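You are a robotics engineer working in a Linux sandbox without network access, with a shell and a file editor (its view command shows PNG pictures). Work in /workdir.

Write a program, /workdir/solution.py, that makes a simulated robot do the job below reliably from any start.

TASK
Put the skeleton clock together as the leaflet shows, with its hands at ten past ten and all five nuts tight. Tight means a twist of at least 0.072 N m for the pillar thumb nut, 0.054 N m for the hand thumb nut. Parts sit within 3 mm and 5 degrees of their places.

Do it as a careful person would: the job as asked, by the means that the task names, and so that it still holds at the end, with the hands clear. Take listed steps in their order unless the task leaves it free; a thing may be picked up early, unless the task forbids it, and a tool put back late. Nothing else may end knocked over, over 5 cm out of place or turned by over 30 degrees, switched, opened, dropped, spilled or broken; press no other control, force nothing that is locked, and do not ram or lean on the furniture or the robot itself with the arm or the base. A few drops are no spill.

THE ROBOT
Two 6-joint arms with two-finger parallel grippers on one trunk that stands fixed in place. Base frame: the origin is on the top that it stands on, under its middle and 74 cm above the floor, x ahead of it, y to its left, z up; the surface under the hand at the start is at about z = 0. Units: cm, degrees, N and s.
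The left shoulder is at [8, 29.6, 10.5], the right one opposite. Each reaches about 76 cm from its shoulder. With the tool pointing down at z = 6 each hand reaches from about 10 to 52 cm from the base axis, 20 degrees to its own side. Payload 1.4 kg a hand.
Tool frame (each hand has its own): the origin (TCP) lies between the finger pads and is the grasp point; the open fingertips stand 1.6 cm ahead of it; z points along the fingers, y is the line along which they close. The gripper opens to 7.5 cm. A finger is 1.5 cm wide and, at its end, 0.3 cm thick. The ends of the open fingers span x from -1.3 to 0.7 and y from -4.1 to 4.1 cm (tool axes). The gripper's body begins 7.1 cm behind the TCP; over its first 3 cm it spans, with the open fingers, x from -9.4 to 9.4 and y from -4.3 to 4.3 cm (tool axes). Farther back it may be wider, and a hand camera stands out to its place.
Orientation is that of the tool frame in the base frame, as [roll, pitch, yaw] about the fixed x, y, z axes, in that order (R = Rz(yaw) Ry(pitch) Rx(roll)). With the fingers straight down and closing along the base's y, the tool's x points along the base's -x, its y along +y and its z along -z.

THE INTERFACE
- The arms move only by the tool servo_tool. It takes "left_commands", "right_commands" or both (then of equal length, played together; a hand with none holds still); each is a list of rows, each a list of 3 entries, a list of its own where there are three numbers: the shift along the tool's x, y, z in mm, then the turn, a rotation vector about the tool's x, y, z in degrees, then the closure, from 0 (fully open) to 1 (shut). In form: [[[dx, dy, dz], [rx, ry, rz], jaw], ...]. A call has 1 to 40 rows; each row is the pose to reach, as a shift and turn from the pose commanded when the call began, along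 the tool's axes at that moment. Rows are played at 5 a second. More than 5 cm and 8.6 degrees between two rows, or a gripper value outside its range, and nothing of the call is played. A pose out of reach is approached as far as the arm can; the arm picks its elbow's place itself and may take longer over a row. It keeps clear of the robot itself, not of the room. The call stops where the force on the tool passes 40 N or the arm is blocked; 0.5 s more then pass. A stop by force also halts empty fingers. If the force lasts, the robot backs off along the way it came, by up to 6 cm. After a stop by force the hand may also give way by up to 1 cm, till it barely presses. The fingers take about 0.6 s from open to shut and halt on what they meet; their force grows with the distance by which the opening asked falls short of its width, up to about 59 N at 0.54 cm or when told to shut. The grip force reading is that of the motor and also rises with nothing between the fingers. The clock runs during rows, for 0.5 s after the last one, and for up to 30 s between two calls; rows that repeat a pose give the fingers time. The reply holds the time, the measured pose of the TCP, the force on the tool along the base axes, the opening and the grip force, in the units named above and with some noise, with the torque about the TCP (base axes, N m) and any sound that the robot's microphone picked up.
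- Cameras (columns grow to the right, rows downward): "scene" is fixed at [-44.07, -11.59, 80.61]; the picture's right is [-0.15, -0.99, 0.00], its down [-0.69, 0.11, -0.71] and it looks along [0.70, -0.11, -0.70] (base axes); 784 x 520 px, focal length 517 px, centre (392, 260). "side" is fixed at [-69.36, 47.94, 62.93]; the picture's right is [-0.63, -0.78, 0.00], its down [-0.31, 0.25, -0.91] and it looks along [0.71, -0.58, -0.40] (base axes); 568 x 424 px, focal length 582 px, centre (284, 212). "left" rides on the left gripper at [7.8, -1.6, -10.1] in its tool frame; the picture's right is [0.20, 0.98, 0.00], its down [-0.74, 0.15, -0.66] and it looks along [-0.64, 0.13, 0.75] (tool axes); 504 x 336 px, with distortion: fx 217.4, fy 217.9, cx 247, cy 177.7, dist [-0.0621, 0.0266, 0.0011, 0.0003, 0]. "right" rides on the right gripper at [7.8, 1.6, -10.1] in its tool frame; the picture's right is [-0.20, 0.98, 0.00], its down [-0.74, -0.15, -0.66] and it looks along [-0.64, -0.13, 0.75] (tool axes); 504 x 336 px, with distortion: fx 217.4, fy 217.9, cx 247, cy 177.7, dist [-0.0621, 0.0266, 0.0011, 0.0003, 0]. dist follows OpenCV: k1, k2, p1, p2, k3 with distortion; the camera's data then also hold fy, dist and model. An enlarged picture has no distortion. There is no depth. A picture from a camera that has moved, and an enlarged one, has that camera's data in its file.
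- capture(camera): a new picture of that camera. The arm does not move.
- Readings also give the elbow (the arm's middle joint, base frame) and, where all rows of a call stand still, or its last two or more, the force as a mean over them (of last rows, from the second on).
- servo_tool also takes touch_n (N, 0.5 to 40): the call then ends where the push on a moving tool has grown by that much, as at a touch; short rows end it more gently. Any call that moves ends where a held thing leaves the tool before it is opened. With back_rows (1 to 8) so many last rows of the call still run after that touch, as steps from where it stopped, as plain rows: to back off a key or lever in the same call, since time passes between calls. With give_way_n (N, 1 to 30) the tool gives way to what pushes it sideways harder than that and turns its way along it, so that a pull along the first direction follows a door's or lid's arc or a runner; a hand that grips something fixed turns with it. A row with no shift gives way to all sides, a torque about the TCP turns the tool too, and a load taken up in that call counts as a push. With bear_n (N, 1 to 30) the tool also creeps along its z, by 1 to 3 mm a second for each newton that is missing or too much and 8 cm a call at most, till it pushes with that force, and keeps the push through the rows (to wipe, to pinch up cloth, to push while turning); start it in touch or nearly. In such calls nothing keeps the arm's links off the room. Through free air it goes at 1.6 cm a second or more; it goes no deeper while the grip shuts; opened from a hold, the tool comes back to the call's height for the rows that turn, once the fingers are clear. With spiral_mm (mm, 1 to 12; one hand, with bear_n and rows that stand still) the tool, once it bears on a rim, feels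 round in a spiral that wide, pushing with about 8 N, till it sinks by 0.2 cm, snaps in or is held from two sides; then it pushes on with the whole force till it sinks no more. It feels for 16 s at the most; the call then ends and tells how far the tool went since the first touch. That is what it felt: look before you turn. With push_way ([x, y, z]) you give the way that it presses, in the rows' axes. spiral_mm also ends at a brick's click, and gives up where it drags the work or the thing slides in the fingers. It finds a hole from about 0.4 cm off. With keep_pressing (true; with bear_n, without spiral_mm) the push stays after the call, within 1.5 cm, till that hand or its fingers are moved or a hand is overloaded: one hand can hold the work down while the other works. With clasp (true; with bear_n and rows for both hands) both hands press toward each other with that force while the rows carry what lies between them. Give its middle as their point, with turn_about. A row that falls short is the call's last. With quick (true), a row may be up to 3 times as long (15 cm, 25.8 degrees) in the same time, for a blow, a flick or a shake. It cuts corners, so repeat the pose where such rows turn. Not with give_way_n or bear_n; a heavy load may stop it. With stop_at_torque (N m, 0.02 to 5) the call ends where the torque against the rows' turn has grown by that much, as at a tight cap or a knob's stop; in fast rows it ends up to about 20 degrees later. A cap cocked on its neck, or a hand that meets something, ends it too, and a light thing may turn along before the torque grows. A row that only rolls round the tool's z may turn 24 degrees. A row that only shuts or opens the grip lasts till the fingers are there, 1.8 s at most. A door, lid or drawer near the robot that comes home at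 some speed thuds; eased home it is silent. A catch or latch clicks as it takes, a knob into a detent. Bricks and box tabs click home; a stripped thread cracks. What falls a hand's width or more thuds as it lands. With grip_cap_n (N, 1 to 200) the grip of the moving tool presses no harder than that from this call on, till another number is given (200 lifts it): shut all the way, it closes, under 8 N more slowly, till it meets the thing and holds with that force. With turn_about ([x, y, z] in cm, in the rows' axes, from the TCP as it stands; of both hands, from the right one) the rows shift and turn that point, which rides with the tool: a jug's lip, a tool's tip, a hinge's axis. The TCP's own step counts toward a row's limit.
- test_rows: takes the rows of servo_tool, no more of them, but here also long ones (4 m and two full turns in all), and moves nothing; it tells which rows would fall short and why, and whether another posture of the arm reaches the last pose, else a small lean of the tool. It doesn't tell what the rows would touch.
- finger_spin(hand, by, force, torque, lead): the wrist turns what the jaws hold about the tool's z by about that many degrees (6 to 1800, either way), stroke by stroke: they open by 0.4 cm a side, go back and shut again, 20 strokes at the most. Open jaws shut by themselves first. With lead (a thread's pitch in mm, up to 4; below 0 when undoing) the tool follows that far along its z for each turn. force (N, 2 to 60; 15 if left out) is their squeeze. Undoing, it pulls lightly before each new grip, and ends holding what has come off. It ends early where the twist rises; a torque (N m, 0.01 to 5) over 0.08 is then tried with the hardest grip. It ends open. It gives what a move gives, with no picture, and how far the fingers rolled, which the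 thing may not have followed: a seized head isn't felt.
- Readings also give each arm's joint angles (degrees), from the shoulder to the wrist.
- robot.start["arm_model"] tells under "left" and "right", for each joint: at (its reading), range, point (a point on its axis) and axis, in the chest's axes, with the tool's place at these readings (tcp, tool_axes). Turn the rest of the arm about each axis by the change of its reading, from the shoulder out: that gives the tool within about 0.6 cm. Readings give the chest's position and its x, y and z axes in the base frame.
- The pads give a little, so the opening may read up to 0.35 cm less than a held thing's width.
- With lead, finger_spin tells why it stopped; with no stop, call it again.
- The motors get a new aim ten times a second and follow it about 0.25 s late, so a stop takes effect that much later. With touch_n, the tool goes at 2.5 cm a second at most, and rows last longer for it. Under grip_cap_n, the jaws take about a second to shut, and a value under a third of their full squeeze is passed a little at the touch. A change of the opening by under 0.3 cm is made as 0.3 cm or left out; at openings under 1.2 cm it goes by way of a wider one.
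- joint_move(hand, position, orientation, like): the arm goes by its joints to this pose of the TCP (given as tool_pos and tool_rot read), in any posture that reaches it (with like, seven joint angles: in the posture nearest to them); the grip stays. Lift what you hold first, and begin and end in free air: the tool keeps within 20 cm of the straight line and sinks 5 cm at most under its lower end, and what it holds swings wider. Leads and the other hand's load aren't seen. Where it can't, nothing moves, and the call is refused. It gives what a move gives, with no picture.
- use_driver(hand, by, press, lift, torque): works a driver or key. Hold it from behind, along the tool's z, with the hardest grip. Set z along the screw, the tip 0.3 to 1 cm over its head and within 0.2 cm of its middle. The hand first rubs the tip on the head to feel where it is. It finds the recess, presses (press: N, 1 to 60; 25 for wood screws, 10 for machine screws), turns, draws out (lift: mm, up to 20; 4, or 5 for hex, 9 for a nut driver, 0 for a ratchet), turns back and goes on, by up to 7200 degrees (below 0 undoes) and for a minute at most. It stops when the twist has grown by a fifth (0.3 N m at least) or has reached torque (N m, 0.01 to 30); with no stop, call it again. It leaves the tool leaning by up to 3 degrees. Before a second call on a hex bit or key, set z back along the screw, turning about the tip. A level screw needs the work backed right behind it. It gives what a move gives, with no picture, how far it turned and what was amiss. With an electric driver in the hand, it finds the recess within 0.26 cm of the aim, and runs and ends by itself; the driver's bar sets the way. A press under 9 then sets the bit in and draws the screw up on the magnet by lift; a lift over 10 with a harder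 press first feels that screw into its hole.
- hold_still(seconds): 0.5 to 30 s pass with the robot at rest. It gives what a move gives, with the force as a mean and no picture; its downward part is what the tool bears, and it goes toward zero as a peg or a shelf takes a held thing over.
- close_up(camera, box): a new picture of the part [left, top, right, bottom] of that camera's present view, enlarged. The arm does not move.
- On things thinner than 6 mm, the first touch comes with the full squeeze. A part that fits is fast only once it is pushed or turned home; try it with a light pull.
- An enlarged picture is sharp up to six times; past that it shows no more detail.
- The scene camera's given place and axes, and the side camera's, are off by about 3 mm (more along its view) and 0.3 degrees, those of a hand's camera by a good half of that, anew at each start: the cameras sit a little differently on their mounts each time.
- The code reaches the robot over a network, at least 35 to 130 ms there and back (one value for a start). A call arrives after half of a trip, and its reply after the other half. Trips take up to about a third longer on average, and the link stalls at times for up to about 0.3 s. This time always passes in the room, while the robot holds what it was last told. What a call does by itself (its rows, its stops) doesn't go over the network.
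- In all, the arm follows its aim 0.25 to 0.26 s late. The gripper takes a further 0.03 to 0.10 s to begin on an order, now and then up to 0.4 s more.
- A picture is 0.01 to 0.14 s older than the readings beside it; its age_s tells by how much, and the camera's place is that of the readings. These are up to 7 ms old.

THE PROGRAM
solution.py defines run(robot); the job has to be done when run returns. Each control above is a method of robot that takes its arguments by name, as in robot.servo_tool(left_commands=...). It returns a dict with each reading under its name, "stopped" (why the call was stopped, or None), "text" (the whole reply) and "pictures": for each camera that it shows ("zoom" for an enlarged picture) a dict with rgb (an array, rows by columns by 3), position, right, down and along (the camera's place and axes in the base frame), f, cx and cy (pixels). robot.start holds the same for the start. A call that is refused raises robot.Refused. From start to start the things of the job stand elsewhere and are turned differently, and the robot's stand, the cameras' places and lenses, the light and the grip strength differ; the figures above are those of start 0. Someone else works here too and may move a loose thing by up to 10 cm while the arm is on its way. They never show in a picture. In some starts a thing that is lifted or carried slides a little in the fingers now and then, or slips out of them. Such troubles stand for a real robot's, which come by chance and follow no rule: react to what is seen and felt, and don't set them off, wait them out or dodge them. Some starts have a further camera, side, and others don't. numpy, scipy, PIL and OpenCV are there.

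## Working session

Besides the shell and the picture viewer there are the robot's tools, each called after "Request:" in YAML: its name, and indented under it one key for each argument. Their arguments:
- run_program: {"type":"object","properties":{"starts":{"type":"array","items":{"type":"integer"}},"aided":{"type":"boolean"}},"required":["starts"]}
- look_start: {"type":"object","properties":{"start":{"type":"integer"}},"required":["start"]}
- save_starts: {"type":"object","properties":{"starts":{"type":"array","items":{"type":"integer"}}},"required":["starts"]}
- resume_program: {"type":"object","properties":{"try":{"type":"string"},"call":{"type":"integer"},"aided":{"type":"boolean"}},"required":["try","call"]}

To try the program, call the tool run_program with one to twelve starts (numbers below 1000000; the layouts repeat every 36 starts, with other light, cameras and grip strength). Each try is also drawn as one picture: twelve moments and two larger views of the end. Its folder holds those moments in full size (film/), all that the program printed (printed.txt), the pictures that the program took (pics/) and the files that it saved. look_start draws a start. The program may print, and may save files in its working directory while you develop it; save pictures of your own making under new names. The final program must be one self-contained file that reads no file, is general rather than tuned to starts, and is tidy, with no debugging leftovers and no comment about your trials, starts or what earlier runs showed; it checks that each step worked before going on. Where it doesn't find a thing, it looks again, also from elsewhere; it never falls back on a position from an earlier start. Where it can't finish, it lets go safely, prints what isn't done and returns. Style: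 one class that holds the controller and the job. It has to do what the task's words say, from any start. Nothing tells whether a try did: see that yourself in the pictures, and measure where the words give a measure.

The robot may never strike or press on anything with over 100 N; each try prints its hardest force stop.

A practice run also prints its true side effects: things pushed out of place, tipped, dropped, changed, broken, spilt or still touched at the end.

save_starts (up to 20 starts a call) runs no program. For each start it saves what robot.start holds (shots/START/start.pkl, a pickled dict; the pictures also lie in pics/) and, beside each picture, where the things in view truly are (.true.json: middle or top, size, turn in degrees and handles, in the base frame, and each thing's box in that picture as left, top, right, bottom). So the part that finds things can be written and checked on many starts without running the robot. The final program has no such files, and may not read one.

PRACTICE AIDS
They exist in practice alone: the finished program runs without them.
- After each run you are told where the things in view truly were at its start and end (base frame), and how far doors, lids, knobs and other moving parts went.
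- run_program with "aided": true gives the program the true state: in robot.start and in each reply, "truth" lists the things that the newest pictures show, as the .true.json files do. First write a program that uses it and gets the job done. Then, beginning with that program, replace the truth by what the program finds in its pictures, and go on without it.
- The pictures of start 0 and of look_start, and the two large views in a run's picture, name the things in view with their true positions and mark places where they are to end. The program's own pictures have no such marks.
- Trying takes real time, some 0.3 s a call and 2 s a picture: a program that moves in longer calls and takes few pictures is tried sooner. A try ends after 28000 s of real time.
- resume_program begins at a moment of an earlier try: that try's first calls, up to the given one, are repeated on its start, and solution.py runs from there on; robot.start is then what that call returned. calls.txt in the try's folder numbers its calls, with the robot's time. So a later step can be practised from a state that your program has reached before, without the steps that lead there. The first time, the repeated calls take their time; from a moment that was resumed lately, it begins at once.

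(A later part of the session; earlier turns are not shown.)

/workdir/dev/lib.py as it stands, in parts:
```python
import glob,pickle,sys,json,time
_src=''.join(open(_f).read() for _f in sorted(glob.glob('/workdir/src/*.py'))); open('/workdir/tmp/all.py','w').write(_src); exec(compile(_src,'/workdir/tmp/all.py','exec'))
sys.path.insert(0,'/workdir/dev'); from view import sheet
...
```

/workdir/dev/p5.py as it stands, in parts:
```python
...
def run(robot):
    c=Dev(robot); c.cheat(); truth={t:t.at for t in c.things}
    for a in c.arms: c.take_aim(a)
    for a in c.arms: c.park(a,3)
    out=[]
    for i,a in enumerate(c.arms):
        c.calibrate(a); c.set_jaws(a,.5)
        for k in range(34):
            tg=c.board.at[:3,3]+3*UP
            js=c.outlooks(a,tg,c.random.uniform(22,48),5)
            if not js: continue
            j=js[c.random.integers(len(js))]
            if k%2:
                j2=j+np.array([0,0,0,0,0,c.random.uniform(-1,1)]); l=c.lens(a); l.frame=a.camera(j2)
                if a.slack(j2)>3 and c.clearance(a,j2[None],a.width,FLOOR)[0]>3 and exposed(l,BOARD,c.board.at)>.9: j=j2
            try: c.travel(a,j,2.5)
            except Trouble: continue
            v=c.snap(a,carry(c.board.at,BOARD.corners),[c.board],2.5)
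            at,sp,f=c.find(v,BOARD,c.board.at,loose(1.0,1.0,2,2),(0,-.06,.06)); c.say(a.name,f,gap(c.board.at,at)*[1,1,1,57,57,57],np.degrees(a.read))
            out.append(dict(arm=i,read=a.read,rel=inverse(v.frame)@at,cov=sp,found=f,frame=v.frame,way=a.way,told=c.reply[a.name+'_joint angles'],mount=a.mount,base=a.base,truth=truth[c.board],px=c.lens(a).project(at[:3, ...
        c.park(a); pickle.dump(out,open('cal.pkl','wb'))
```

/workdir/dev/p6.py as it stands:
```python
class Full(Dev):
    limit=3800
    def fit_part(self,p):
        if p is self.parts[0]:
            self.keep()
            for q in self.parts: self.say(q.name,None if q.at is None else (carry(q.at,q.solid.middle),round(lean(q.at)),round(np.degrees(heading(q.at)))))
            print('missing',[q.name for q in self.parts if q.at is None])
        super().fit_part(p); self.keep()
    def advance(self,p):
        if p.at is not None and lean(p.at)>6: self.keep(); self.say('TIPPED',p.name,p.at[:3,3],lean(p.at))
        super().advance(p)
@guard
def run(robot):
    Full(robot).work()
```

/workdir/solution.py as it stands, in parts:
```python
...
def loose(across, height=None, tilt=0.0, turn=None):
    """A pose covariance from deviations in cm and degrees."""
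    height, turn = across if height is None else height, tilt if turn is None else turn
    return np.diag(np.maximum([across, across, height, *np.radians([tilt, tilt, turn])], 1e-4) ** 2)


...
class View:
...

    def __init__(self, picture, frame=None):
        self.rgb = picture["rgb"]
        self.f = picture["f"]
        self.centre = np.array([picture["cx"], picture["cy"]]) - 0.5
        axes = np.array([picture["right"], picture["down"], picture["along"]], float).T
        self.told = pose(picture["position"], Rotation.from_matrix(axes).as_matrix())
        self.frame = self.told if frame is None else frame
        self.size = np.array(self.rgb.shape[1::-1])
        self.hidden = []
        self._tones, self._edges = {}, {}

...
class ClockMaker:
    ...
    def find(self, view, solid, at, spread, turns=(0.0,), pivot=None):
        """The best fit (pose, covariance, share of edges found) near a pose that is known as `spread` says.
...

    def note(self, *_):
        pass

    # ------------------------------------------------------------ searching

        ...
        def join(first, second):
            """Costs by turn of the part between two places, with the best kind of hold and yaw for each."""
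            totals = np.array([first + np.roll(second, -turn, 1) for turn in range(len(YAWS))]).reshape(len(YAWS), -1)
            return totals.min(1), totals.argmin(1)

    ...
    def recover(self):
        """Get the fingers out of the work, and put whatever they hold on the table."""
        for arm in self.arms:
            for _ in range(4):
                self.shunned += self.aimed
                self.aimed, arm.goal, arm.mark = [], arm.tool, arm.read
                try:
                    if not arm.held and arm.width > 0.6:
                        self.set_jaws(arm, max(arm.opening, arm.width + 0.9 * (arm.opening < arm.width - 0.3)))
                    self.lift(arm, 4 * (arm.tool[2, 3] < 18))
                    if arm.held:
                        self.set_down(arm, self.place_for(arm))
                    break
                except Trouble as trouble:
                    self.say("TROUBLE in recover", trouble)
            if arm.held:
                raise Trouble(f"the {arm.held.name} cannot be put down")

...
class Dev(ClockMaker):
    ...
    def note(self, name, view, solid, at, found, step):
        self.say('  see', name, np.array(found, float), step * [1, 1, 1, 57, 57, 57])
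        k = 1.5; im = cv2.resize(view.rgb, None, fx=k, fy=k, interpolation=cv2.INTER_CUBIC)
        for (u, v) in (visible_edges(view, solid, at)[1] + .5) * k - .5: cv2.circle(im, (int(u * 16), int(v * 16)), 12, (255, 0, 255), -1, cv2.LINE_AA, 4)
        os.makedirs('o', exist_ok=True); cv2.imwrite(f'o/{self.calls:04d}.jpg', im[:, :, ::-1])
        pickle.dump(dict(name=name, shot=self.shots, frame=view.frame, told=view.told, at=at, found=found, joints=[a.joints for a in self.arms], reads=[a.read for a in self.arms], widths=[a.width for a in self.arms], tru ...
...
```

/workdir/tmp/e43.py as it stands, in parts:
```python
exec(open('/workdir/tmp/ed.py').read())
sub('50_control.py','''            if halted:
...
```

```bash
cd /workdir; grep -n -B1 -A1 "self\.\(say\|note\|blob\|quad\)(" src/*.py | cut -c1-150 | grep -v "^--" | head -120
```

```text
src/50_control.py-146-            self.set_jaws(arm, 0.0)
src/50_control.py:147:        self.say("width", arm.width, self.reply[arm.name + "_finger_force"])
src/50_control.py-148-        return -0.45 < arm.width - part.width < 0.3
src/50_control.py-257-        except Trouble as trouble:
src/50_control.py:258:            self.say("TROUBLE on the way", trouble)
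src/50_control.py-259-            return False
src/60_look.py-105-        seen, spread, found = self.find(view, solid, self.board.at, spread, 0.07 * np.arange(-turns, turns + 1))
src/60_look.py:106:        self.note("board", view, solid, seen, found, gap(self.board.at, seen))
src/60_look.py-107-        if found < 0.45:
src/60_look.py-175-                    score, seen, known = other, at, solid.leeway(at, 0.3, 0.3) / 4
src/60_look.py:176:        self.note(part.name, view, solid, seen, (found, score), gap(part.at, seen))
src/60_look.py-177-        if score < 0.22 + 0.1 * afresh and found < 0.5:
src/60_look.py-191-        found, seen = max(fits, key=lambda f: f[0])
src/60_look.py:192:        self.note("held", view, part.solid, seen, (found, len(fits)), gap(part.at, seen))
src/60_look.py-193-        if found > 0.3:
src/60_look.py-202-        seen, _, found = self.find(view, part.solid, shifted(seat, UP * height), spread, SWINGS if part.keyed else (0,))
src/60_look.py:203:        self.note("seated", view, part.solid, seen, (found, support(view, part.solid, seen)), gap(seat, seen))
src/60_look.py-204-        return gap(part.seat, inverse(board) @ seen) if found > 0.36 else None
src/65_search.py-13-                found *= min(2 * seen / max(len(visible_edges(view, thing.solid, at)[0]), 150), 1)
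src/65_search.py:14:                self.note(thing.name, view, thing.solid, at, found, gap(guess, at))
src/65_search.py-15-                if found > best:
src/65_search.py-121-            at, _, found = self.find(view, thing.solid, thing.at, loose(0.5, 0.15, 0.4, 1.5))
src/65_search.py:122:            self.note(thing.name, view, thing.solid, at, support(view, thing.solid, at), gap(thing.at, at))
src/65_search.py-123-            if support(view, thing.solid, at) > 0.45:
src/65_search.py-137-            marks[tuple(np.clip(points[:, :2] * 4 + 400, 0, 799).astype(int).T)] = 1
src/65_search.py:138:            self.quad(view, arm)
src/65_search.py-139-        cells = np.argwhere(marks)
src/65_search.py-158-            view = self.snap(arm, points, [self.peg_board], 2.0)
src/65_search.py:159:            self.blob(view, points)
src/65_search.py-160-            yield view, view.project(points)
src/65_search.py-198-                weights = weights * np.where(self.in_sight(arm, joints, cells), 1e-3, 1)
src/65_search.py:199:                self.say("look", arm.name, gain, weights.sum(), np.degrees(joints))
src/65_search.py-200-                for view, pixels in self.scan(arm):
src/65_search.py-201-                    found = self.recognise(view, pixels, solids, True)
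src/65_search.py:202:                    self.say("  found", [(next(p.name for p in parts if p.solid is s[1]), round(float(s[0]), 2), s[2][:2, 3].roun
src/65_search.py-203-                    sightings += found
src/65_search.py-207-                    found = self.recognise(*puzzles.pop(), missing, False)
src/65_search.py:208:                    self.say("  tipped", [(next(p.name for p in parts if p.solid is s[1]), round(float(s[0]), 2), s[2][:2, 3].rou
src/65_search.py-209-                    sightings += found
src/80_job.py-31-            self.see_part(arm, part)
src/80_job.py:32:            self.say("miss", gap(arm.tool, part.at @ hold)[:3])
src/80_job.py-33-            return gap(arm.tool, part.at @ hold)[:3]
src/80_job.py-79-        self.glide(arm, shifted(arm.goal, UP * max(self.sunk(carry(part.at, part.solid.corners)) - 0.5, -2.2)), 0.3)
src/80_job.py:80:        self.say("set down", part.at[:3, 3] - at[:3, 3])
src/80_job.py-81-        self.let_go(arm, 5)
src/80_job.py-109-            off = gap(turn, inverse(board) @ part.at) + [*(GLARE * away), 0, 0, 0]
src/80_job.py:110:            self.say("off", off * [1, 1, 1, 57, 57, 57], self.reply[arm.name + "_ft_force"])
src/80_job.py-111-            return off[2], (off[:3] - aside) * [1, 1, 0]
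src/80_job.py-159-            aside, misses = (-0.18, 0.15, 0.0, -0.33)[misses % 4] * away, misses + 1
src/80_job.py:160:            self.say("missed the pin", misses)
src/80_job.py-161-        else:
src/80_job.py-183-            off = self.see_seated(arm, part, board, height)
src/80_job.py:184:            self.say("RESULT", part.name, None if off is None else off * [1, 1, 1, 57, 57, 57])
src/80_job.py-185-            if off is not None:
src/80_job.py-215-        board, middle, trim = self.board.at, (first + last) / 2, 0.0
src/80_job.py:216:        self.say("span", arm.name, np.degrees([pitch, first, last]))
src/80_job.py-217-
src/80_job.py-241-                    self.stroke(arm, tool(first))
src/80_job.py:242:            self.say("straddle", miss, attempt)
src/80_job.py-243-            if aside > 0.7:
src/80_job.py-278-            stops = 1 + stops * (first - yaw < 1.0) if stopped else stops * slow
src/80_job.py:279:            self.say("stroke", height, stops, slow, trim, np.degrees(first - yaw), np.degrees(arm.read - arm.aim)[5], self.reply[arm
src/80_job.py-280-            self.set_jaws(arm, nut.width + 1.4)
src/80_job.py-307-            final = np.linalg.norm(at[:3, 3] - carry(self.board.at, part.seat[:3, 3])) < 0.1
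src/80_job.py:308:            self.say("plan", part.name, part.width, arm.name, final, at[:3, 3], lean(hold @ pose(axes=FLIP)), np.degrees(arm.solve(p
src/80_job.py-309-            if self.pick(arm, part, hold):
src/80_job.py-348-                except Trouble as trouble:
src/80_job.py:349:                    self.say("TROUBLE in recover", trouble)
src/80_job.py-350-            if arm.held:
src/80_job.py-359-                troubles.append(str(trouble))
src/80_job.py:360:                self.say("TROUBLE", trouble)
src/80_job.py-361-                self.recover()
```

```bash
cd /workdir; cat src/65_search.py
```

```text
    # ------------------------------------------------------------ searching

    def find_big(self, thing, face, places, yaws, turns, cameras):
        """Look for a big thing at these places with one camera after another; True if it is found."""
        best, thing.at = 0.55, None
        for camera in cameras:
            for guess in hunt([self.shoot(camera)], face, places, yaws, 4):
                doubt = self.doubt_of(camera, guess) if isinstance(camera, Arm) else loose(0.7, 0.05, 0.1, 0.5)
                view = self.snap(camera, carry(guess, face), [thing], 6)
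                at, _, found = self.find(view, thing.solid, guess, doubt + loose(1.5, 0.1, 0.3, 10), turns)
                seen, view.hidden = len(visible_edges(view, thing.solid, at)[0]), []
                found *= min(2 * seen / max(len(visible_edges(view, thing.solid, at)[0]), 150), 1)
                self.note(thing.name, view, thing.solid, at, found, gap(guess, at))
                if found > best:
                    best, thing.spread = found, doubt
                    thing.at = pose(view.on_level(view.project(at[:3, 3])), rz(heading(at)))
                if best > 0.7:
                    return True
        return thing.at is not None

    def find_room(self):
        """Find the backboard and the leaflet, which tells where the walls are, with the arms drawn in."""
        fixed = [name for name in ("scene", "side") if name in self.lenses]
        yaws = [arm.joints[0] for arm in self.arms]
        for inward in (0, 0.6, 0.3, 0.9):
            for arm, yaw in zip(self.arms, yaws):
                with suppress(Trouble):
                    self.travel(arm, np.array([yaw - np.sign(arm.base[1]) * inward, -0.17, -0.3, -0.35, 0, 0]))
            cameras = fixed + self.arms * (inward > 0)
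            if self.board.at is None:
                self.find_big(self.board, BOARD_FACE, lattice(-10, 76, -76, 76, 2), YAWS[:12], YAWS, cameras)
            if self.board.at is not None:
                places = lattice(-56, 56, -56, 56, 2)
                places = places[np.abs(np.linalg.norm(places, axis=1) - 36) < 20] + self.board.at[:3, 3]
                if self.find_big(self.leaflet, LEAFLET_FACE, places, np.radians(np.arange(-180, 1, 7.5)), [0], cameras):
                    return self.place_walls()
        raise Trouble("the backboard and the leaflet were not found")

    def place_walls(self):
        """One wall is behind the leaflet; the other is taken to be as near as the things on the bench allow."""
        back = inverse(self.leaflet.at)
        places = [arm.base for arm in self.arms] + [thing.at[:3, 3] for thing in self.things if thing.at is not None]
        self.walls = np.array([[0, -1, 0, 10.5], [-1, 0, 0, max(carry(back, places)[:, 0].max() + 10, 52)]]) @ back

    def bench(self, places):
        """How far these places lie inside the part of the bench where the kit may be."""
        back = inverse(self.leaflet.at)
        x, y, _ = np.moveaxis(carry(back, places), -1, 0)
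        return np.min([64 - np.abs(x), 6 - y, y - min(carry(back, arm.base)[1] for arm in self.arms) + 10], 0)

    def sunk(self, corners):
        """How far a thing with these corners has to rise to rest on the table or the peg board."""
        peg_board = self.peg_board.at
        raised = peg_board is not None and PEG_BOARD.distance(carry(inverse(peg_board), corners) * [1, 1, 0] + UP / 2) < 0
        return (raised - corners[:, 2]).max()

    def rest(self, solid, axes, view, pixel):
        """The pose in which the solid, so turned, rests with its middle at that pixel."""
        corners, height = (solid.corners - solid.middle) @ axes.T, 1.0
        for _ in range(3):
            height += self.sunk(corners + view.on_level(pixel, height))
        return pose(view.on_level(pixel, height) - axes @ solid.middle, axes)

    def recognise(self, view, pixels, solids, upright):
        """Sightings (score, solid, pose, eye) of these solids, upright or else tipped, among the edges at these pixels."""
        low, high = pixels.min(0), pixels.max(0)
        size = np.linalg.norm(high - low) / view.scale(view.on_level((low + high) / 2, 1))
        cells = tuple(np.clip(pixels, 0, view.size - 1).astype(int).T[::-1])
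        sightings = []
        for solid in (solid for solid in solids if size > 1.2 * solid.radius - 0.5):
            guesses = [self.rest(solid, axes, view, (low + high) / 2) for axes in solid.stances(upright)]
            reach = 0.5 + max(size / 5, size / 2 - solid.radius)
            for match, guess in slide(view, solid, guesses, reach, 3, grain=0.06 + solid.radius / 40):
                guess = self.rest(solid, guess[:3, :3], view, view.project(carry(guess, solid.middle)))
                if match < 0.15:
                    break
                elif upright:
                    at = fit([view], solid, guess, solid.leeway(guess, 0.6, 0.3), 0.2 + solid.radius / 20)[0]
                elif solid.turned or lean(guess) > 45:
                    at = self.find(view, solid, guess, solid.leeway(guess, 0.3, 0.3), SWINGS)[0]
                else:
                    at = self.find(view, solid, guess, loose(0.4, 0.3, 10, 180), YAWS, guess)[0]
                within, around = (cover(view, [(solid, at)], 1, grow)[cells].sum() for grow in (0.25, 1.3))
                score = support(view, solid, at) * min(exposed(view, solid, at) + 0.2, 1) - 0.4 * (1 - within / (around + 1))
                if score > 0.2:
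                    at = at @ pose(axes=rz(self.read_dial(view, at))) if solid is DIAL else at
                    sightings.append((score - 0.04 * (not upright), solid, at, view.frame[:3, 3]))
        return sightings

    def bare(self, arm, joints, points, grow):
        """Which points on the bench the arm's camera sees clear of the robot and of the known things."""
        eye, (centres, radii) = arm.camera(joints)[:3, 3], arm.balls(joints, arm.width)
        apart = np.linalg.norm(centres - eye, axis=1) > radii + 1
        own = [(fingers(arm.width), arm.place(joints)), (Balls(centres[apart], radii[apart]), np.eye(4))]
        return unhidden(eye, points, own, -0.3) & unhidden(eye, points, self.bodies([arm, self.peg_board]), -grow)

    def in_sight(self, arm, joints, cells):
        """Which cells of the table the arm's camera sees well with these joint angles."""
        lens = self.lenses[arm.name]
        lens.frame = arm.camera(joints)
        way = lens.frame[:3, 3] - cells
        good = lens.inside(lens.project(cells), 18) & (np.linalg.norm(way, axis=1) < np.minimum(58, way[:, 2] / 0.6))
        for step in ((1.5, 0, 0), (-1.5, 0, 0), (0, 1.5, 0), (0, -1.5, 0)):
            good[good] = self.bare(arm, joints, cells[good] + step, 0.8)
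        return good

    def next_look(self, cells, weights):
        """The arm and the joint angles from which most of the unseen cells can be seen, and their weight."""
        options = [(0.0, None, None)]
        for target in cells[self.random.choice(len(cells), 5, p=weights / weights.sum())]:
            for arm in self.arms:
                for joints in self.outlooks(arm, target, 42, 4, floor=9):
                    options.append((weights[self.in_sight(arm, joints, cells)].sum(), arm, joints))
        return max(options, key=lambda o: o[0])

    def see_big(self, arm, thing, face):
        """Bring the belief about a big thing into line with what the arm's camera shows of it."""
        if exposed(self.lens(arm), thing.solid, thing.at) > 0.2:
            view = self.snap(arm, carry(thing.at, face), [thing], 2)
            at, _, found = self.find(view, thing.solid, thing.at, loose(0.5, 0.15, 0.4, 1.5))
            self.note(thing.name, view, thing.solid, at, support(view, thing.solid, at), gap(thing.at, at))
            if support(view, thing.solid, at) > 0.45:
                thing.at = at

    def patches(self, arm):
        """Groups of points on the bench where the arm's camera shows edges that nothing known explains."""
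        marks = np.zeros((800, 800), np.uint8)
        for u, v in ((0, 0), (0.48, 0), (0, 0.48), (0.48, 0.48)):
            view = self.shoot(arm, (u, v, u + 0.52, v + 0.52), [self.peg_board])
            busy = view.busy().astype(np.uint8)
            if self.peg_board.at is not None:
                for point in carry(self.peg_board.at, PEG_BOARD.outline(carry(inverse(self.peg_board.at), view.frame[:3, 3]), 0.2)[0]):
                    if view.inside(view.project(point), -10):
                        cv2.circle(busy, view.project(point).round().astype(int), int(0.25 * view.scale(point)) + 2, 0, -1)
            points = view.on_level(np.argwhere(busy)[:, ::-1], 0.5)
            marks[tuple(np.clip(points[:, :2] * 4 + 400, 0, 799).astype(int).T)] = 1
            self.quad(view, arm)
        cells = np.argwhere(marks)
        points = np.column_stack([(cells - 399.5) / 4, np.full(len(cells), 0.5)])
        good = (self.bench(points) > 0) & (np.linalg.norm(points - view.frame[:3, 3], axis=1) < 62)
        good[good] = self.bare(arm, arm.joints, points[good], 0.8)
        marks[tuple(cells[~good].T)] = 0
        labels = cv2.connectedComponents(cv2.dilate(marks, np.ones((4, 4))))[1][tuple(cells.T)] * good
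        groups = [points[labels == label] for label in set(labels) - {0}]
        return [g for g in groups if len(g) >= 12 and np.ptp(g, axis=0).max() < 24 and np.linalg.eigvalsh(np.cov(g.T))[1] > 0.22 ** 2]

    def scan(self, arm):
        """Enlarged pictures, with the pixels of its edges, of each unknown thing that the arm's camera shows."""
        if exposed(self.lens(arm), BOARD, self.board.at) > 0.8:
            self.see_board(arm)
        if self.peg_board.at is None:
            self.find_peg_board([arm])
        else:
            self.see_big(arm, self.peg_board, PEG_FACE)
        self.see_big(arm, self.leaflet, LEAFLET_FACE)
        for points in self.patches(arm):
            view = self.snap(arm, points, [self.peg_board], 2.0)
            self.blob(view, points)
            yield view, view.project(points)

    def find_peg_board(self, cameras):
        places = lattice(-30, 80, -80, 80, 2)
        apart = np.minimum(*(t.solid.distance(carry(inverse(t.at), places + UP)) for t in (self.board, self.leaflet)))
        places = places[(self.bench(places) > 6) & (apart > 8)]
        self.find_big(self.peg_board, PEG_FACE, places, YAWS[:6], np.add.outer([0, np.pi / 2], [0, -0.12, 0.12]).ravel(), cameras)

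    def allot(self, parts, sightings, least):
        """Give each part the best sighting that scores at least this and isn't taken; the kinds left without one."""
        for part in parts:
            part.at = None
        for score, solid, at, eye in sorted(sightings, key=lambda s: -s[0]):
            part = next((part for part in parts if part.at is None and part.solid is solid), None)
            if part is None or score <= least:
                continue
            middle, points = carry(at, solid.middle), carry(at, [solid.middle, *part.points])
            ray = unit(middle - eye)
            if all(other.solid.distance(carry(inverse(other.at), points)).min() > 0.3
                   and np.linalg.norm(np.cross(carry(other.at, other.solid.middle) - eye, ray)) > 1.5
                   for other in parts if other.at is not None):
                part.at, part.sure = solid.squared(at), score > 0.42 and lean(at) < 6
                part.spread = solid.leeway(at, 0.45, 0.15) + block_diag(np.outer(ray, ray) * (0.4 / ray[2]) ** 2, np.zeros((3, 3)))
        return list(dict.fromkeys(part.solid for part in parts if part.at is None))

    def search(self, parts, near=None):
        """Look over the bench with the hand cameras till these parts are found, first round the place `near`."""
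        cells = lattice(-40, 90, -90, 90, 3)
        cells = cells[(self.bench(cells) > 0) & (cells @ self.walls[0, :3] + self.walls[0, 3] > 0)]
        sightings, puzzles = [], []
        missing = solids = self.allot(parts, sightings, 1)
        for sure, fair in ((0.45, 0.34), (0.55, 0.3), (0.55, 0.25)):
            weights = np.ones(len(cells)) if near is None else 1 + 30 * np.exp(-((cells - near) ** 2).sum(1) / 12 ** 2)
            for count in range(14):
                gain, arm, joints = self.next_look(cells, weights)
                self.set_jaws(arm, 0.5)
                if not self.get_to(arm, joints):
                    continue
                weights = weights * np.where(self.in_sight(arm, joints, cells), 1e-3, 1)
                self.say("look", arm.name, gain, weights.sum(), np.degrees(joints))
                for view, pixels in self.scan(arm):
                    found = self.recognise(view, pixels, solids, True)
                    self.say("  found", [(next(p.name for p in parts if p.solid is s[1]), round(float(s[0]), 2), s[2][:2, 3].round().tolist()) for s in sorted(found, key=lambda s: -s[0])[:2]])
                    sightings += found
                    puzzles += [(view.slim(), pixels)] * all(score < 0.6 for score, *_ in found)
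                missing, last = self.allot(parts, sightings, sure), gain < 4 or count == 13
                while puzzles and missing and (last or len(missing) < 3):
                    found = self.recognise(*puzzles.pop(), missing, False)
                    self.say("  tipped", [(next(p.name for p in parts if p.solid is s[1]), round(float(s[0]), 2), s[2][:2, 3].round().tolist(), round(lean(s[2]))) for s in sorted(found, key=lambda s: -s[0])[:2]])
                    sightings += found
                if not self.allot(parts, sightings, sure) or last:
                    break
            if not self.allot(parts, sightings, fair):
                break
        self.place_walls()
```

```bash
cd /workdir; python3 - <<'E'
exec(open('/workdir/tmp/ed.py').read())
sub('65_search.py','at, _, found = self.find(view, thing.solid, thing.at, loose(0.5, 0.15, 0.4, 1.5))','at = self.find(view, thing.solid, thing.at, loose(0.5, 0.15, 0.4, 1.5))[0]')
E
cat > dev/final.py <<'E'
import glob,re,ast,sys
s=''.join(open(f).read() for f in sorted(glob.glob('/workdir/src/*.py')))
s=re.sub(r'^ *self\.(say|note|blob|quad)\(.*\n','',s,flags=re.M)
def sub(a,b):
    global s
    assert s.count(a)==1,a; s=s.replace(a,b)
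sub('\n    def note(self, *_):\n        pass\n','')
sub('        except Trouble as trouble:\n            return False','        except Trouble:\n            return False')
sub('                try:\n                    if not arm.held and arm.width','                with suppress(Trouble):\n                    if not arm.held and arm.width')
sub('                    break\n                except Trouble as trouble:\n','                    break\n')
s='''"""Puts the skeleton clock together with two soft arms, steering by the hand cameras.

The things are known by their shapes, which are fitted to the edges in the pictures. The backboard serves to learn the
arms' errors; each part is then found, taken, threaded onto its pin and checked, and each nut is run down till it is tight.
"""

'''+s
tree=ast.parse(s)
names={n.id for n in ast.walk(tree) if isinstance(n,ast.Name) and isinstance(n.ctx,ast.Load)}|{n.attr for n in ast.walk(tree) if isinstance(n,ast.Attribute) and isinstance(n.ctx,ast.Load)}
for n in ast.walk(tree):
    if isinstance(n,(ast.FunctionDef,ast.ClassDef)) and n.name not in names and n.name not in('run','__init__'): print('unused def',n.name)
    if isinstance(n,ast.Attribute) and isinstance(n.ctx,ast.Store) and n.attr not in names: print('unused attr',n.attr)
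    if isinstance(n,(ast.Import,ast.ImportFrom)):
        for a in n.names:
            if (a.asname or a.name) not in names: print('unused import',a.name)
    if isinstance(n,ast.Assign) and n in tree.body:
        for m in ast.walk(n):
            if isinstance(m,ast.Name) and isinstance(m.ctx,ast.Store) and m.id not in names: print('unused const',m.id)
    if isinstance(n,ast.FunctionDef):
        L={m.id for m in ast.walk(n) if isinstance(m,ast.Name) and isinstance(m.ctx,ast.Load)}
        for v in {m.id for m in ast.walk(n) if isinstance(m,ast.Name) and isinstance(m.ctx,ast.Store)}|{a.arg for a in n.args.args}:
            if v not in L and v not in('_','self'): print('unused',n.name,v)
open(sys.argv[1] if len(sys.argv)>1 else '/workdir/solution.py','w').write(s); print(len(s.split('\n')),'lines; longest',max(map(len,s.split('\n'))))
E
python3 dev/final.py tmp/final.py; grep -n "#" tmp/final.py | cut -c1-140; awk 'length>135' tmp/final.py | wc -l
```

```text
unused hunt score
2130 lines; longest 148
22:# ---------------------------------------------------------------- rigid motions (cm, radians)
128:# ---------------------------------------------------------------- pictures and edge models
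549:# ---------------------------------------------------------------- the kit and its surroundings
712:# ---------------------------------------------------------------- the arms
858:# ---------------------------------------------------------------- the controller and the job
864:GLARE = 0.06  # bright edges make a held part look this much nearer than it is
887:    # ------------------------------------------------------------ joint control
925:            if halted:  # a stop resets the commanded poses of both hands
1004:    # ------------------------------------------------------------ keeping clear
1147:    # ------------------------------------------------------------ looking
1352:    # ------------------------------------------------------------ searching
1559:    # ------------------------------------------------------------ choosing grasps
1730:    # ------------------------------------------------------------ handling a part
1914:    # ------------------------------------------------------------ nuts
2005:    # ------------------------------------------------------------ the job
10
```

```bash
cd /workdir; grep -n "score" src/20_vision.py | head; dev/mk.sh dev/p6.py; cp -r src tmp/src_046
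```

```text
354:    """Slide each guess across the picture by up to `reach` cm; the best (score, pose), best first."""
368:        score = np.zeros((2 * span + 1, 2 * span + 1), np.float32)
370:            score += np.float32(weight) * maps[kind][v:v + 2 * span + 1, u:u + 2 * span + 1]
371:        rows, columns = np.nonzero(score >= cv2.dilate(score, np.ones((5, 5))))
373:        for i in np.argsort(-score[rows, columns])[:keep]:
376:            found.append((float(score[rows[i], columns[i]]), shifted(guess, moved - centre)))
409:    scores = np.zeros((len(yaws), len(places)))
413:        for score, yaw in zip(scores, yaws):
415:            score += cv2.remap(foreign.astype(np.float32), pixels, None, cv2.INTER_NEAREST) @ signs
416:    best, found = scores.max(0), []
```

Request:
run_program:
  starts: [88,98,79,101]

```text
start 88: the program ran to its end; ended at 2994 s after 1701 calls; force stops 1, the hardest at 40 N; side effects: none; picture: runs/046_start88/film.png
truly, at the start (base frame, cm): clock backboard middle [39.0, 2.5, 6.3], turned -86.0 degrees; mainspring barrel middle [21.3, 26.4, 2.1], turned -119.0 degrees; large clock wheel middle [28.2, 48.4, 1.8], turned 0.0 degrees; copper clock wheel middle [22.3, 1.6, 1.9], turned -17.0 degrees; escape wheel middle [43.1, 28.9, 3.2], turned 107.0 degrees; clock anchor middle [12.2, 0.0, 2.2], turned -93.0 degrees; clock front plate middle [31.1, -17.8, 1.2], turned -82.0 degrees; cannon pinion middle [56.8, 25.0, 1.4], turned 19.0 degrees; minute wheel middle [32.2, 16.1, 1.7], turned -91.0 degrees; hour wheel middle [47.8, 16.6, 1.1], turned -109.0 degrees; clock dial middle [29.3, -34.0, 1.3], turned -105.0 degrees; hour hand middle [54.8, -41.8, 0.4], turned 116.0 degrees; minute hand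 middle [31.9, -45.6, 0.4], turned 83.0 degrees; pillar thumb nut middle [42.7, -17.8, 0.5], turned -130.0 degrees; pillar thumb nut middle [43.5, -13.3, 0.5], turned 32.0 degrees; pillar thumb nut middle [39.5, -27.6, 0.5], turned 161.0 degrees
truly, at the end (base frame, cm): clock backboard middle [39.0, 2.5, 6.3], turned -86.0 degrees; mainspring barrel middle [37.9, 5.6, 4.0], turned 55.0 degrees; large clock wheel middle [39.0, 2.5, 4.4], turned -107.0 degrees; copper clock wheel middle [40.4, -0.1, 4.5], turned -35.0 degrees; escape wheel middle [42.3, 1.9, 4.8], turned 99.0 degrees; clock anchor middle [42.2, 3.9, 4.8], turned -85.0 degrees; clock front plate middle [38.9, 2.5, 8.3], turned -85.0 degrees; cannon pinion middle [38.9, 2.5, 9.7], turned 19.0 degrees; minute wheel middle [37.7, 0.5, 9.0], turned -109.0 degrees; hour wheel middle [38.9, 2.5, 9.8], turned -176.0 degrees; clock dial middle [38.9, 2.5, 8.7], turned -85.0 degrees; hour hand middle [39.7, 3.7, 10.5], turned -31.0 degrees; minute hand middle [36.7, 2.1, 11.4], turned 100.0 degrees; pillar thumb nut middle [34.3, 8.3, 7.8], turned -117.0 degrees; pillar thumb nut middle [35.3, -4.0, 7.8], turned 28.0 degrees; pillar thumb nut middle [43.5, -2.2, 7.8], turned 162.0 degrees
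missing []
Not done: minute hand.
done

start 98: the program ran to its end; ended at 2752 s after 1530 calls; force stops 0; side effects: none; picture: runs/046_start98/film.png
truly, at the start (base frame, cm): clock backboard middle [40.2, 3.0, 6.3], turned -171.0 degrees; mainspring barrel middle [11.7, 2.6, 1.4], turned 149.0 degrees; large clock wheel middle [21.5, 41.6, 1.8], turned -105.0 degrees; copper clock wheel middle [21.3, 15.6, 2.9], turned -165.0 degrees; escape wheel middle [21.8, 3.5, 2.2], turned -84.0 degrees; clock anchor middle [31.1, 19.8, 3.2], turned -143.0 degrees; clock front plate middle [25.5, -19.3, 1.2], turned -98.0 degrees; cannon pinion middle [29.3, 43.0, 1.4], turned -16.0 degrees; minute wheel middle [16.8, 23.3, 1.4], turned -143.0 degrees; hour wheel middle [38.6, 22.5, 2.1], turned -110.0 degrees; clock dial middle [24.3, -40.4, 1.3], turned 13.0 degrees; hour hand middle [35.9, -33.1, 0.4], turned -121.0 degrees; minute hand middle [56.9, -40.5, 0.4], turned -162.0 degrees; pillar thumb nut middle [45.2, -8.5, 0.5], turned 103.0 degrees; pillar thumb nut middle [42.8, -12.9, 0.5], turned -2.0 degrees; pillar thumb nut middle [49.3, -10.2, 0.5], turned -172.0 degrees
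truly, at the end (base frame, cm): clock backboard middle [40.3, 3.0, 6.3], turned -171.0 degrees; mainspring barrel middle [43.3, 4.3, 4.0], turned -141.0 degrees; large clock wheel middle [40.3, 3.0, 4.4], turned 164.0 degrees; copper clock wheel middle [37.8, 1.3, 4.5], turned 156.0 degrees; escape wheel middle [39.9, -0.4, 4.8], turned -90.0 degrees; clock anchor middle [42.0, -0.1, 4.8], turned -170.0 degrees; clock front plate middle [40.3, 3.0, 8.3], turned -171.0 degrees; cannon pinion middle [40.3, 3.0, 9.7], turned -81.0 degrees; minute wheel middle [38.1, 4.0, 9.0], turned 58.0 degrees; hour wheel middle [40.3, 3.0, 9.8], turned -130.0 degrees; clock dial middle [40.2, 2.9, 8.7], turned -171.0 degrees; hour hand middle [41.6, 2.4, 10.5], turned -115.0 degrees; minute hand middle [38.4, 1.5, 11.3], turned 128.0 degrees; pillar thumb nut middle [45.7, 8.1, 7.8], turned 88.0 degrees; pillar thumb nut middle [45.9, -0.4, 7.8], turned -17.0 degrees; pillar thumb nut middle [33.5, 6.1, 7.8], turned -170.0 degrees
missing []
The clock is put together, with its nuts tight.
done

start 79: the program ran to its end; ended at 2400 s after 1308 calls; force stops 0; side effects: none; picture: runs/046_start79/film.png
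truly, at the start (base frame, cm): clock backboard middle [22.0, 23.3, 6.3], turned 93.0 degrees; mainspring barrel middle [36.8, 43.7, 2.4], turned -110.0 degrees; large clock wheel middle [7.5, 47.1, 1.8], turned 19.0 degrees; copper clock wheel middle [39.5, 54.5, 2.9], turned -29.0 degrees; escape wheel middle [41.6, 30.3, 2.2], turned -59.0 degrees; clock anchor middle [47.3, 57.0, 3.2], turned 43.0 degrees; clock front plate middle [35.6, 6.4, 1.2], turned 7.0 degrees; cannon pinion middle [34.6, 58.2, 2.4], turned 75.0 degrees; minute wheel middle [34.1, 16.2, 0.7], turned 127.0 degrees; hour wheel middle [24.1, 47.8, 1.7], turned 45.0 degrees; clock dial middle [20.7, -10.6, 1.3], turned -178.0 degrees; hour hand middle [33.0, -15.1, 0.4], turned -63.0 degrees; minute hand middle [41.7, -9.7, 0.4], turned 101.0 degrees; pillar thumb nut middle [42.2, 24.7, 0.5], turned 12.0 degrees; pillar thumb nut middle [47.0, 20.7, 0.5], turned -149.0 degrees; pillar thumb nut middle [45.6, -2.3, 0.5], turned 169.0 degrees
truly, at the end (base frame, cm): clock backboard middle [22.0, 23.3, 6.3], turned 93.0 degrees; mainspring barrel middle [23.0, 20.1, 4.0], turned 179.0 degrees; large clock wheel middle [22.0, 23.3, 4.4], turned -98.0 degrees; copper clock wheel middle [20.6, 26.0, 4.5], turned -121.0 degrees; escape wheel middle [18.7, 24.0, 4.8], turned -150.0 degrees; clock anchor middle [18.8, 21.9, 4.8], turned 93.0 degrees; clock front plate middle [22.0, 23.3, 8.3], turned 93.0 degrees; cannon pinion middle [22.0, 23.3, 9.7], turned 27.0 degrees; minute wheel middle [23.2, 25.3, 9.0], turned 175.0 degrees; hour wheel middle [22.1, 23.4, 9.8], turned 86.0 degrees; clock dial middle [21.9, 23.3, 8.7], turned 93.0 degrees; hour hand middle [21.3, 22.1, 10.5], turned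 148.0 degrees; minute hand middle [20.7, 25.3, 11.3], turned 33.0 degrees; pillar thumb nut middle [25.9, 29.7, 7.8], turned 18.0 degrees; pillar thumb nut middle [17.6, 28.1, 7.8], turned -128.0 degrees; pillar thumb nut middle [26.5, 17.3, 7.8], turned 160.0 degrees
missing []
The clock is put together, with its nuts tight.
done

start 101: the program ran to its end; ended at 2358 s after 1180 calls; force stops 0; side effects: none; picture: runs/046_start101/film.png
truly, at the start (base frame, cm): clock backboard middle [23.6, 0.8, 6.3], turned -87.0 degrees; mainspring barrel middle [28.9, 42.1, 1.4], turned 93.0 degrees; large clock wheel middle [44.9, 16.7, 2.8], turned -33.0 degrees; copper clock wheel middle [40.5, -7.2, 1.9], turned 45.0 degrees; escape wheel middle [36.0, 38.7, 2.2], turned -107.0 degrees; clock anchor middle [43.6, 6.8, 2.2], turned 34.0 degrees; clock front plate middle [23.4, -20.2, 1.2], turned -47.0 degrees; cannon pinion middle [25.4, 29.0, 1.4], turned -176.0 degrees; minute wheel middle [24.0, 14.1, 0.7], turned -111.0 degrees; hour wheel middle [33.0, 28.5, 2.1], turned -143.0 degrees; clock dial middle [27.1, -38.0, 1.3], turned -27.0 degrees; hour hand middle [53.4, -33.6, 0.4], turned -149.0 degrees; minute hand middle [52.8, -48.0, 0.4], turned -148.0 degrees; pillar thumb nut middle [47.5, -12.1, 0.5], turned 33.0 degrees; pillar thumb nut middle [36.3, 0.6, 0.5], turned -166.0 degrees; pillar thumb nut middle [44.3, -19.0, 0.5], turned -35.0 degrees
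truly, at the end (base frame, cm): clock backboard middle [23.6, 0.8, 6.3], turned -88.0 degrees; mainspring barrel middle [22.7, 4.0, 4.0], turned -10.0 degrees; large clock wheel middle [23.6, 0.8, 4.4], turned -76.0 degrees; copper clock wheel middle [25.0, -1.8, 4.5], turned 52.0 degrees; escape wheel middle [26.9, 0.0, 4.8], turned -130.0 degrees; clock anchor middle [26.8, 2.1, 4.8], turned -87.0 degrees; clock front plate middle [23.6, 0.8, 8.3], turned -87.0 degrees; cannon pinion middle [23.6, 0.8, 9.7], turned 110.0 degrees; minute wheel middle [22.2, -1.2, 9.0], turned -94.0 degrees; hour wheel middle [23.6, 0.8, 9.8], turned 118.0 degrees; clock dial middle [23.6, 0.8, 8.7], turned -88.0 degrees; hour hand middle [24.4, 2.0, 10.5], turned -32.0 degrees; minute hand middle [24.9, -1.2, 11.3], turned -146.0 degrees; pillar thumb nut middle [27.6, 6.0, 7.8], turned 38.0 degrees; pillar thumb nut middle [19.7, -5.6, 7.8], turned -135.0 degrees; pillar thumb nut middle [28.0, -4.0, 7.8], turned 5.0 degrees
missing []
The clock is put together, with its nuts tight.
done
```

```bash
cd /workdir; ls -la --time-style=full-iso runs/046_start*/log.txt | cut -c30-; for s in 88 98 79 101; do echo == $s; grep "TROUBLE\|TIPPED\|span\|!!.*\(force\|blocked\|short\|left the\)" runs/046_start$s/log.txt | grep -v test_rows | sed 's/ c[0-9]*\]/]/; s/  */ /g' | cut -c1-170; done
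```

```text
52 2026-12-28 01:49:14.338004704 +0000 runs/046_start101/log.txt
72 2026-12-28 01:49:51.966172288 +0000 runs/046_start79/log.txt
44 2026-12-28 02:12:00.813389223 +0000 runs/046_start88/log.txt
67 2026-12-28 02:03:23.439477568 +0000 runs/046_start98/log.txt
== 88
[134 t170] TIPPED barrel [21.11 25.96 0.51] 16.15
[139 t185] TIPPED barrel [21.23 25.68 0.73] 16.19
[143 t192] TROUBLE the barrel is not where it was
[270 t367] TROUBLE the large wheel does not go down to its seat
[495 t672] span left [ 0. 525. 290.]
[615 t971] span right [ 0. 250. 15.]
[733 t1262] span right [ 12. 190. 55.]
[864 t1541] TROUBLE the pillar nut 3 does not get tight
[868 t1546] span right [ 20. 195. 50.]
[972 t1695] span left [ 6. 525. 300.]
[1066 t1954] TROUBLE the minute wheel was not caught by the fingers
[1255 t2236] TROUBLE the hour hand was not caught by the fingers
[1275 t2270] TROUBLE the fingers do not get to the hour hand
[1293 t2294] TROUBLE the fingers do not get to the hour hand
 !! 1297 servo_tool stopped in row 6 (right hand): the force on the tool passed its limit at 40 N (the readings are from after the stop); the commanded pose is now the me
[1355 t2381] TROUBLE the hour hand does not go down to its seat
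[1499 t2577] span right [ 20. 185. 80.]
== 98
[446 t610] span left [ 12. 225. 60.]
[612 t978] span left [ 0. 250. 15.]
[734 t1288] span right [ 6. 690. 460.]
[852 t1593] span right [ 20. 260. 155.]
[936 t1765] TROUBLE the pillar nut 4 does not get tight
[940 t1770] span left [ 20. 185. 80.]
[952 t1796] TROUBLE the pillar nut 4 does not get tight
[956 t1801] span left [ 20. 180. 85.]
[1088 t2032] TIPPED minute wheel [17.04 23.23 1. ] 32.35
[1092 t2043] TIPPED minute wheel [17.01 23.51 1.11] 31.63
[1366 t2413] span right [ 30. 275. 155.]
 !! 1486 servo_tool stopped in row 3 (right hand): the held thing left the tool; the commanded pose is now the measured one | time: 2687.4 right joints allow a turn about
== 79
[263 t376] TROUBLE the fingers do not get to the anchor
[395 t548] span left [ 0. 355. 115.]
[521 t843] span left [ 0. 390. 145.]
[640 t1135] span left [ 0. 375. 290.]
[846 t1487] span left [ 0. 345. 95.]
[991 t1821] TIPPED hour wheel [24.89 47.13 0.69] 25.06
[995 t1830] TIPPED hour wheel [24.75 47.26 1.26] 25.26
[1210 t2141] span left [ 0. 370. 120.]
== 101
[376 t532] span right [ 0. 275. 40.]
[493 t838] span right [ 0. 265. 30.]
[613 t1144] span right [ 0. 255. 20.]
[739 t1441] span right [ 6. 260. 30.]
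[1079 t2064] span right [ 6. 250. 45.]
```

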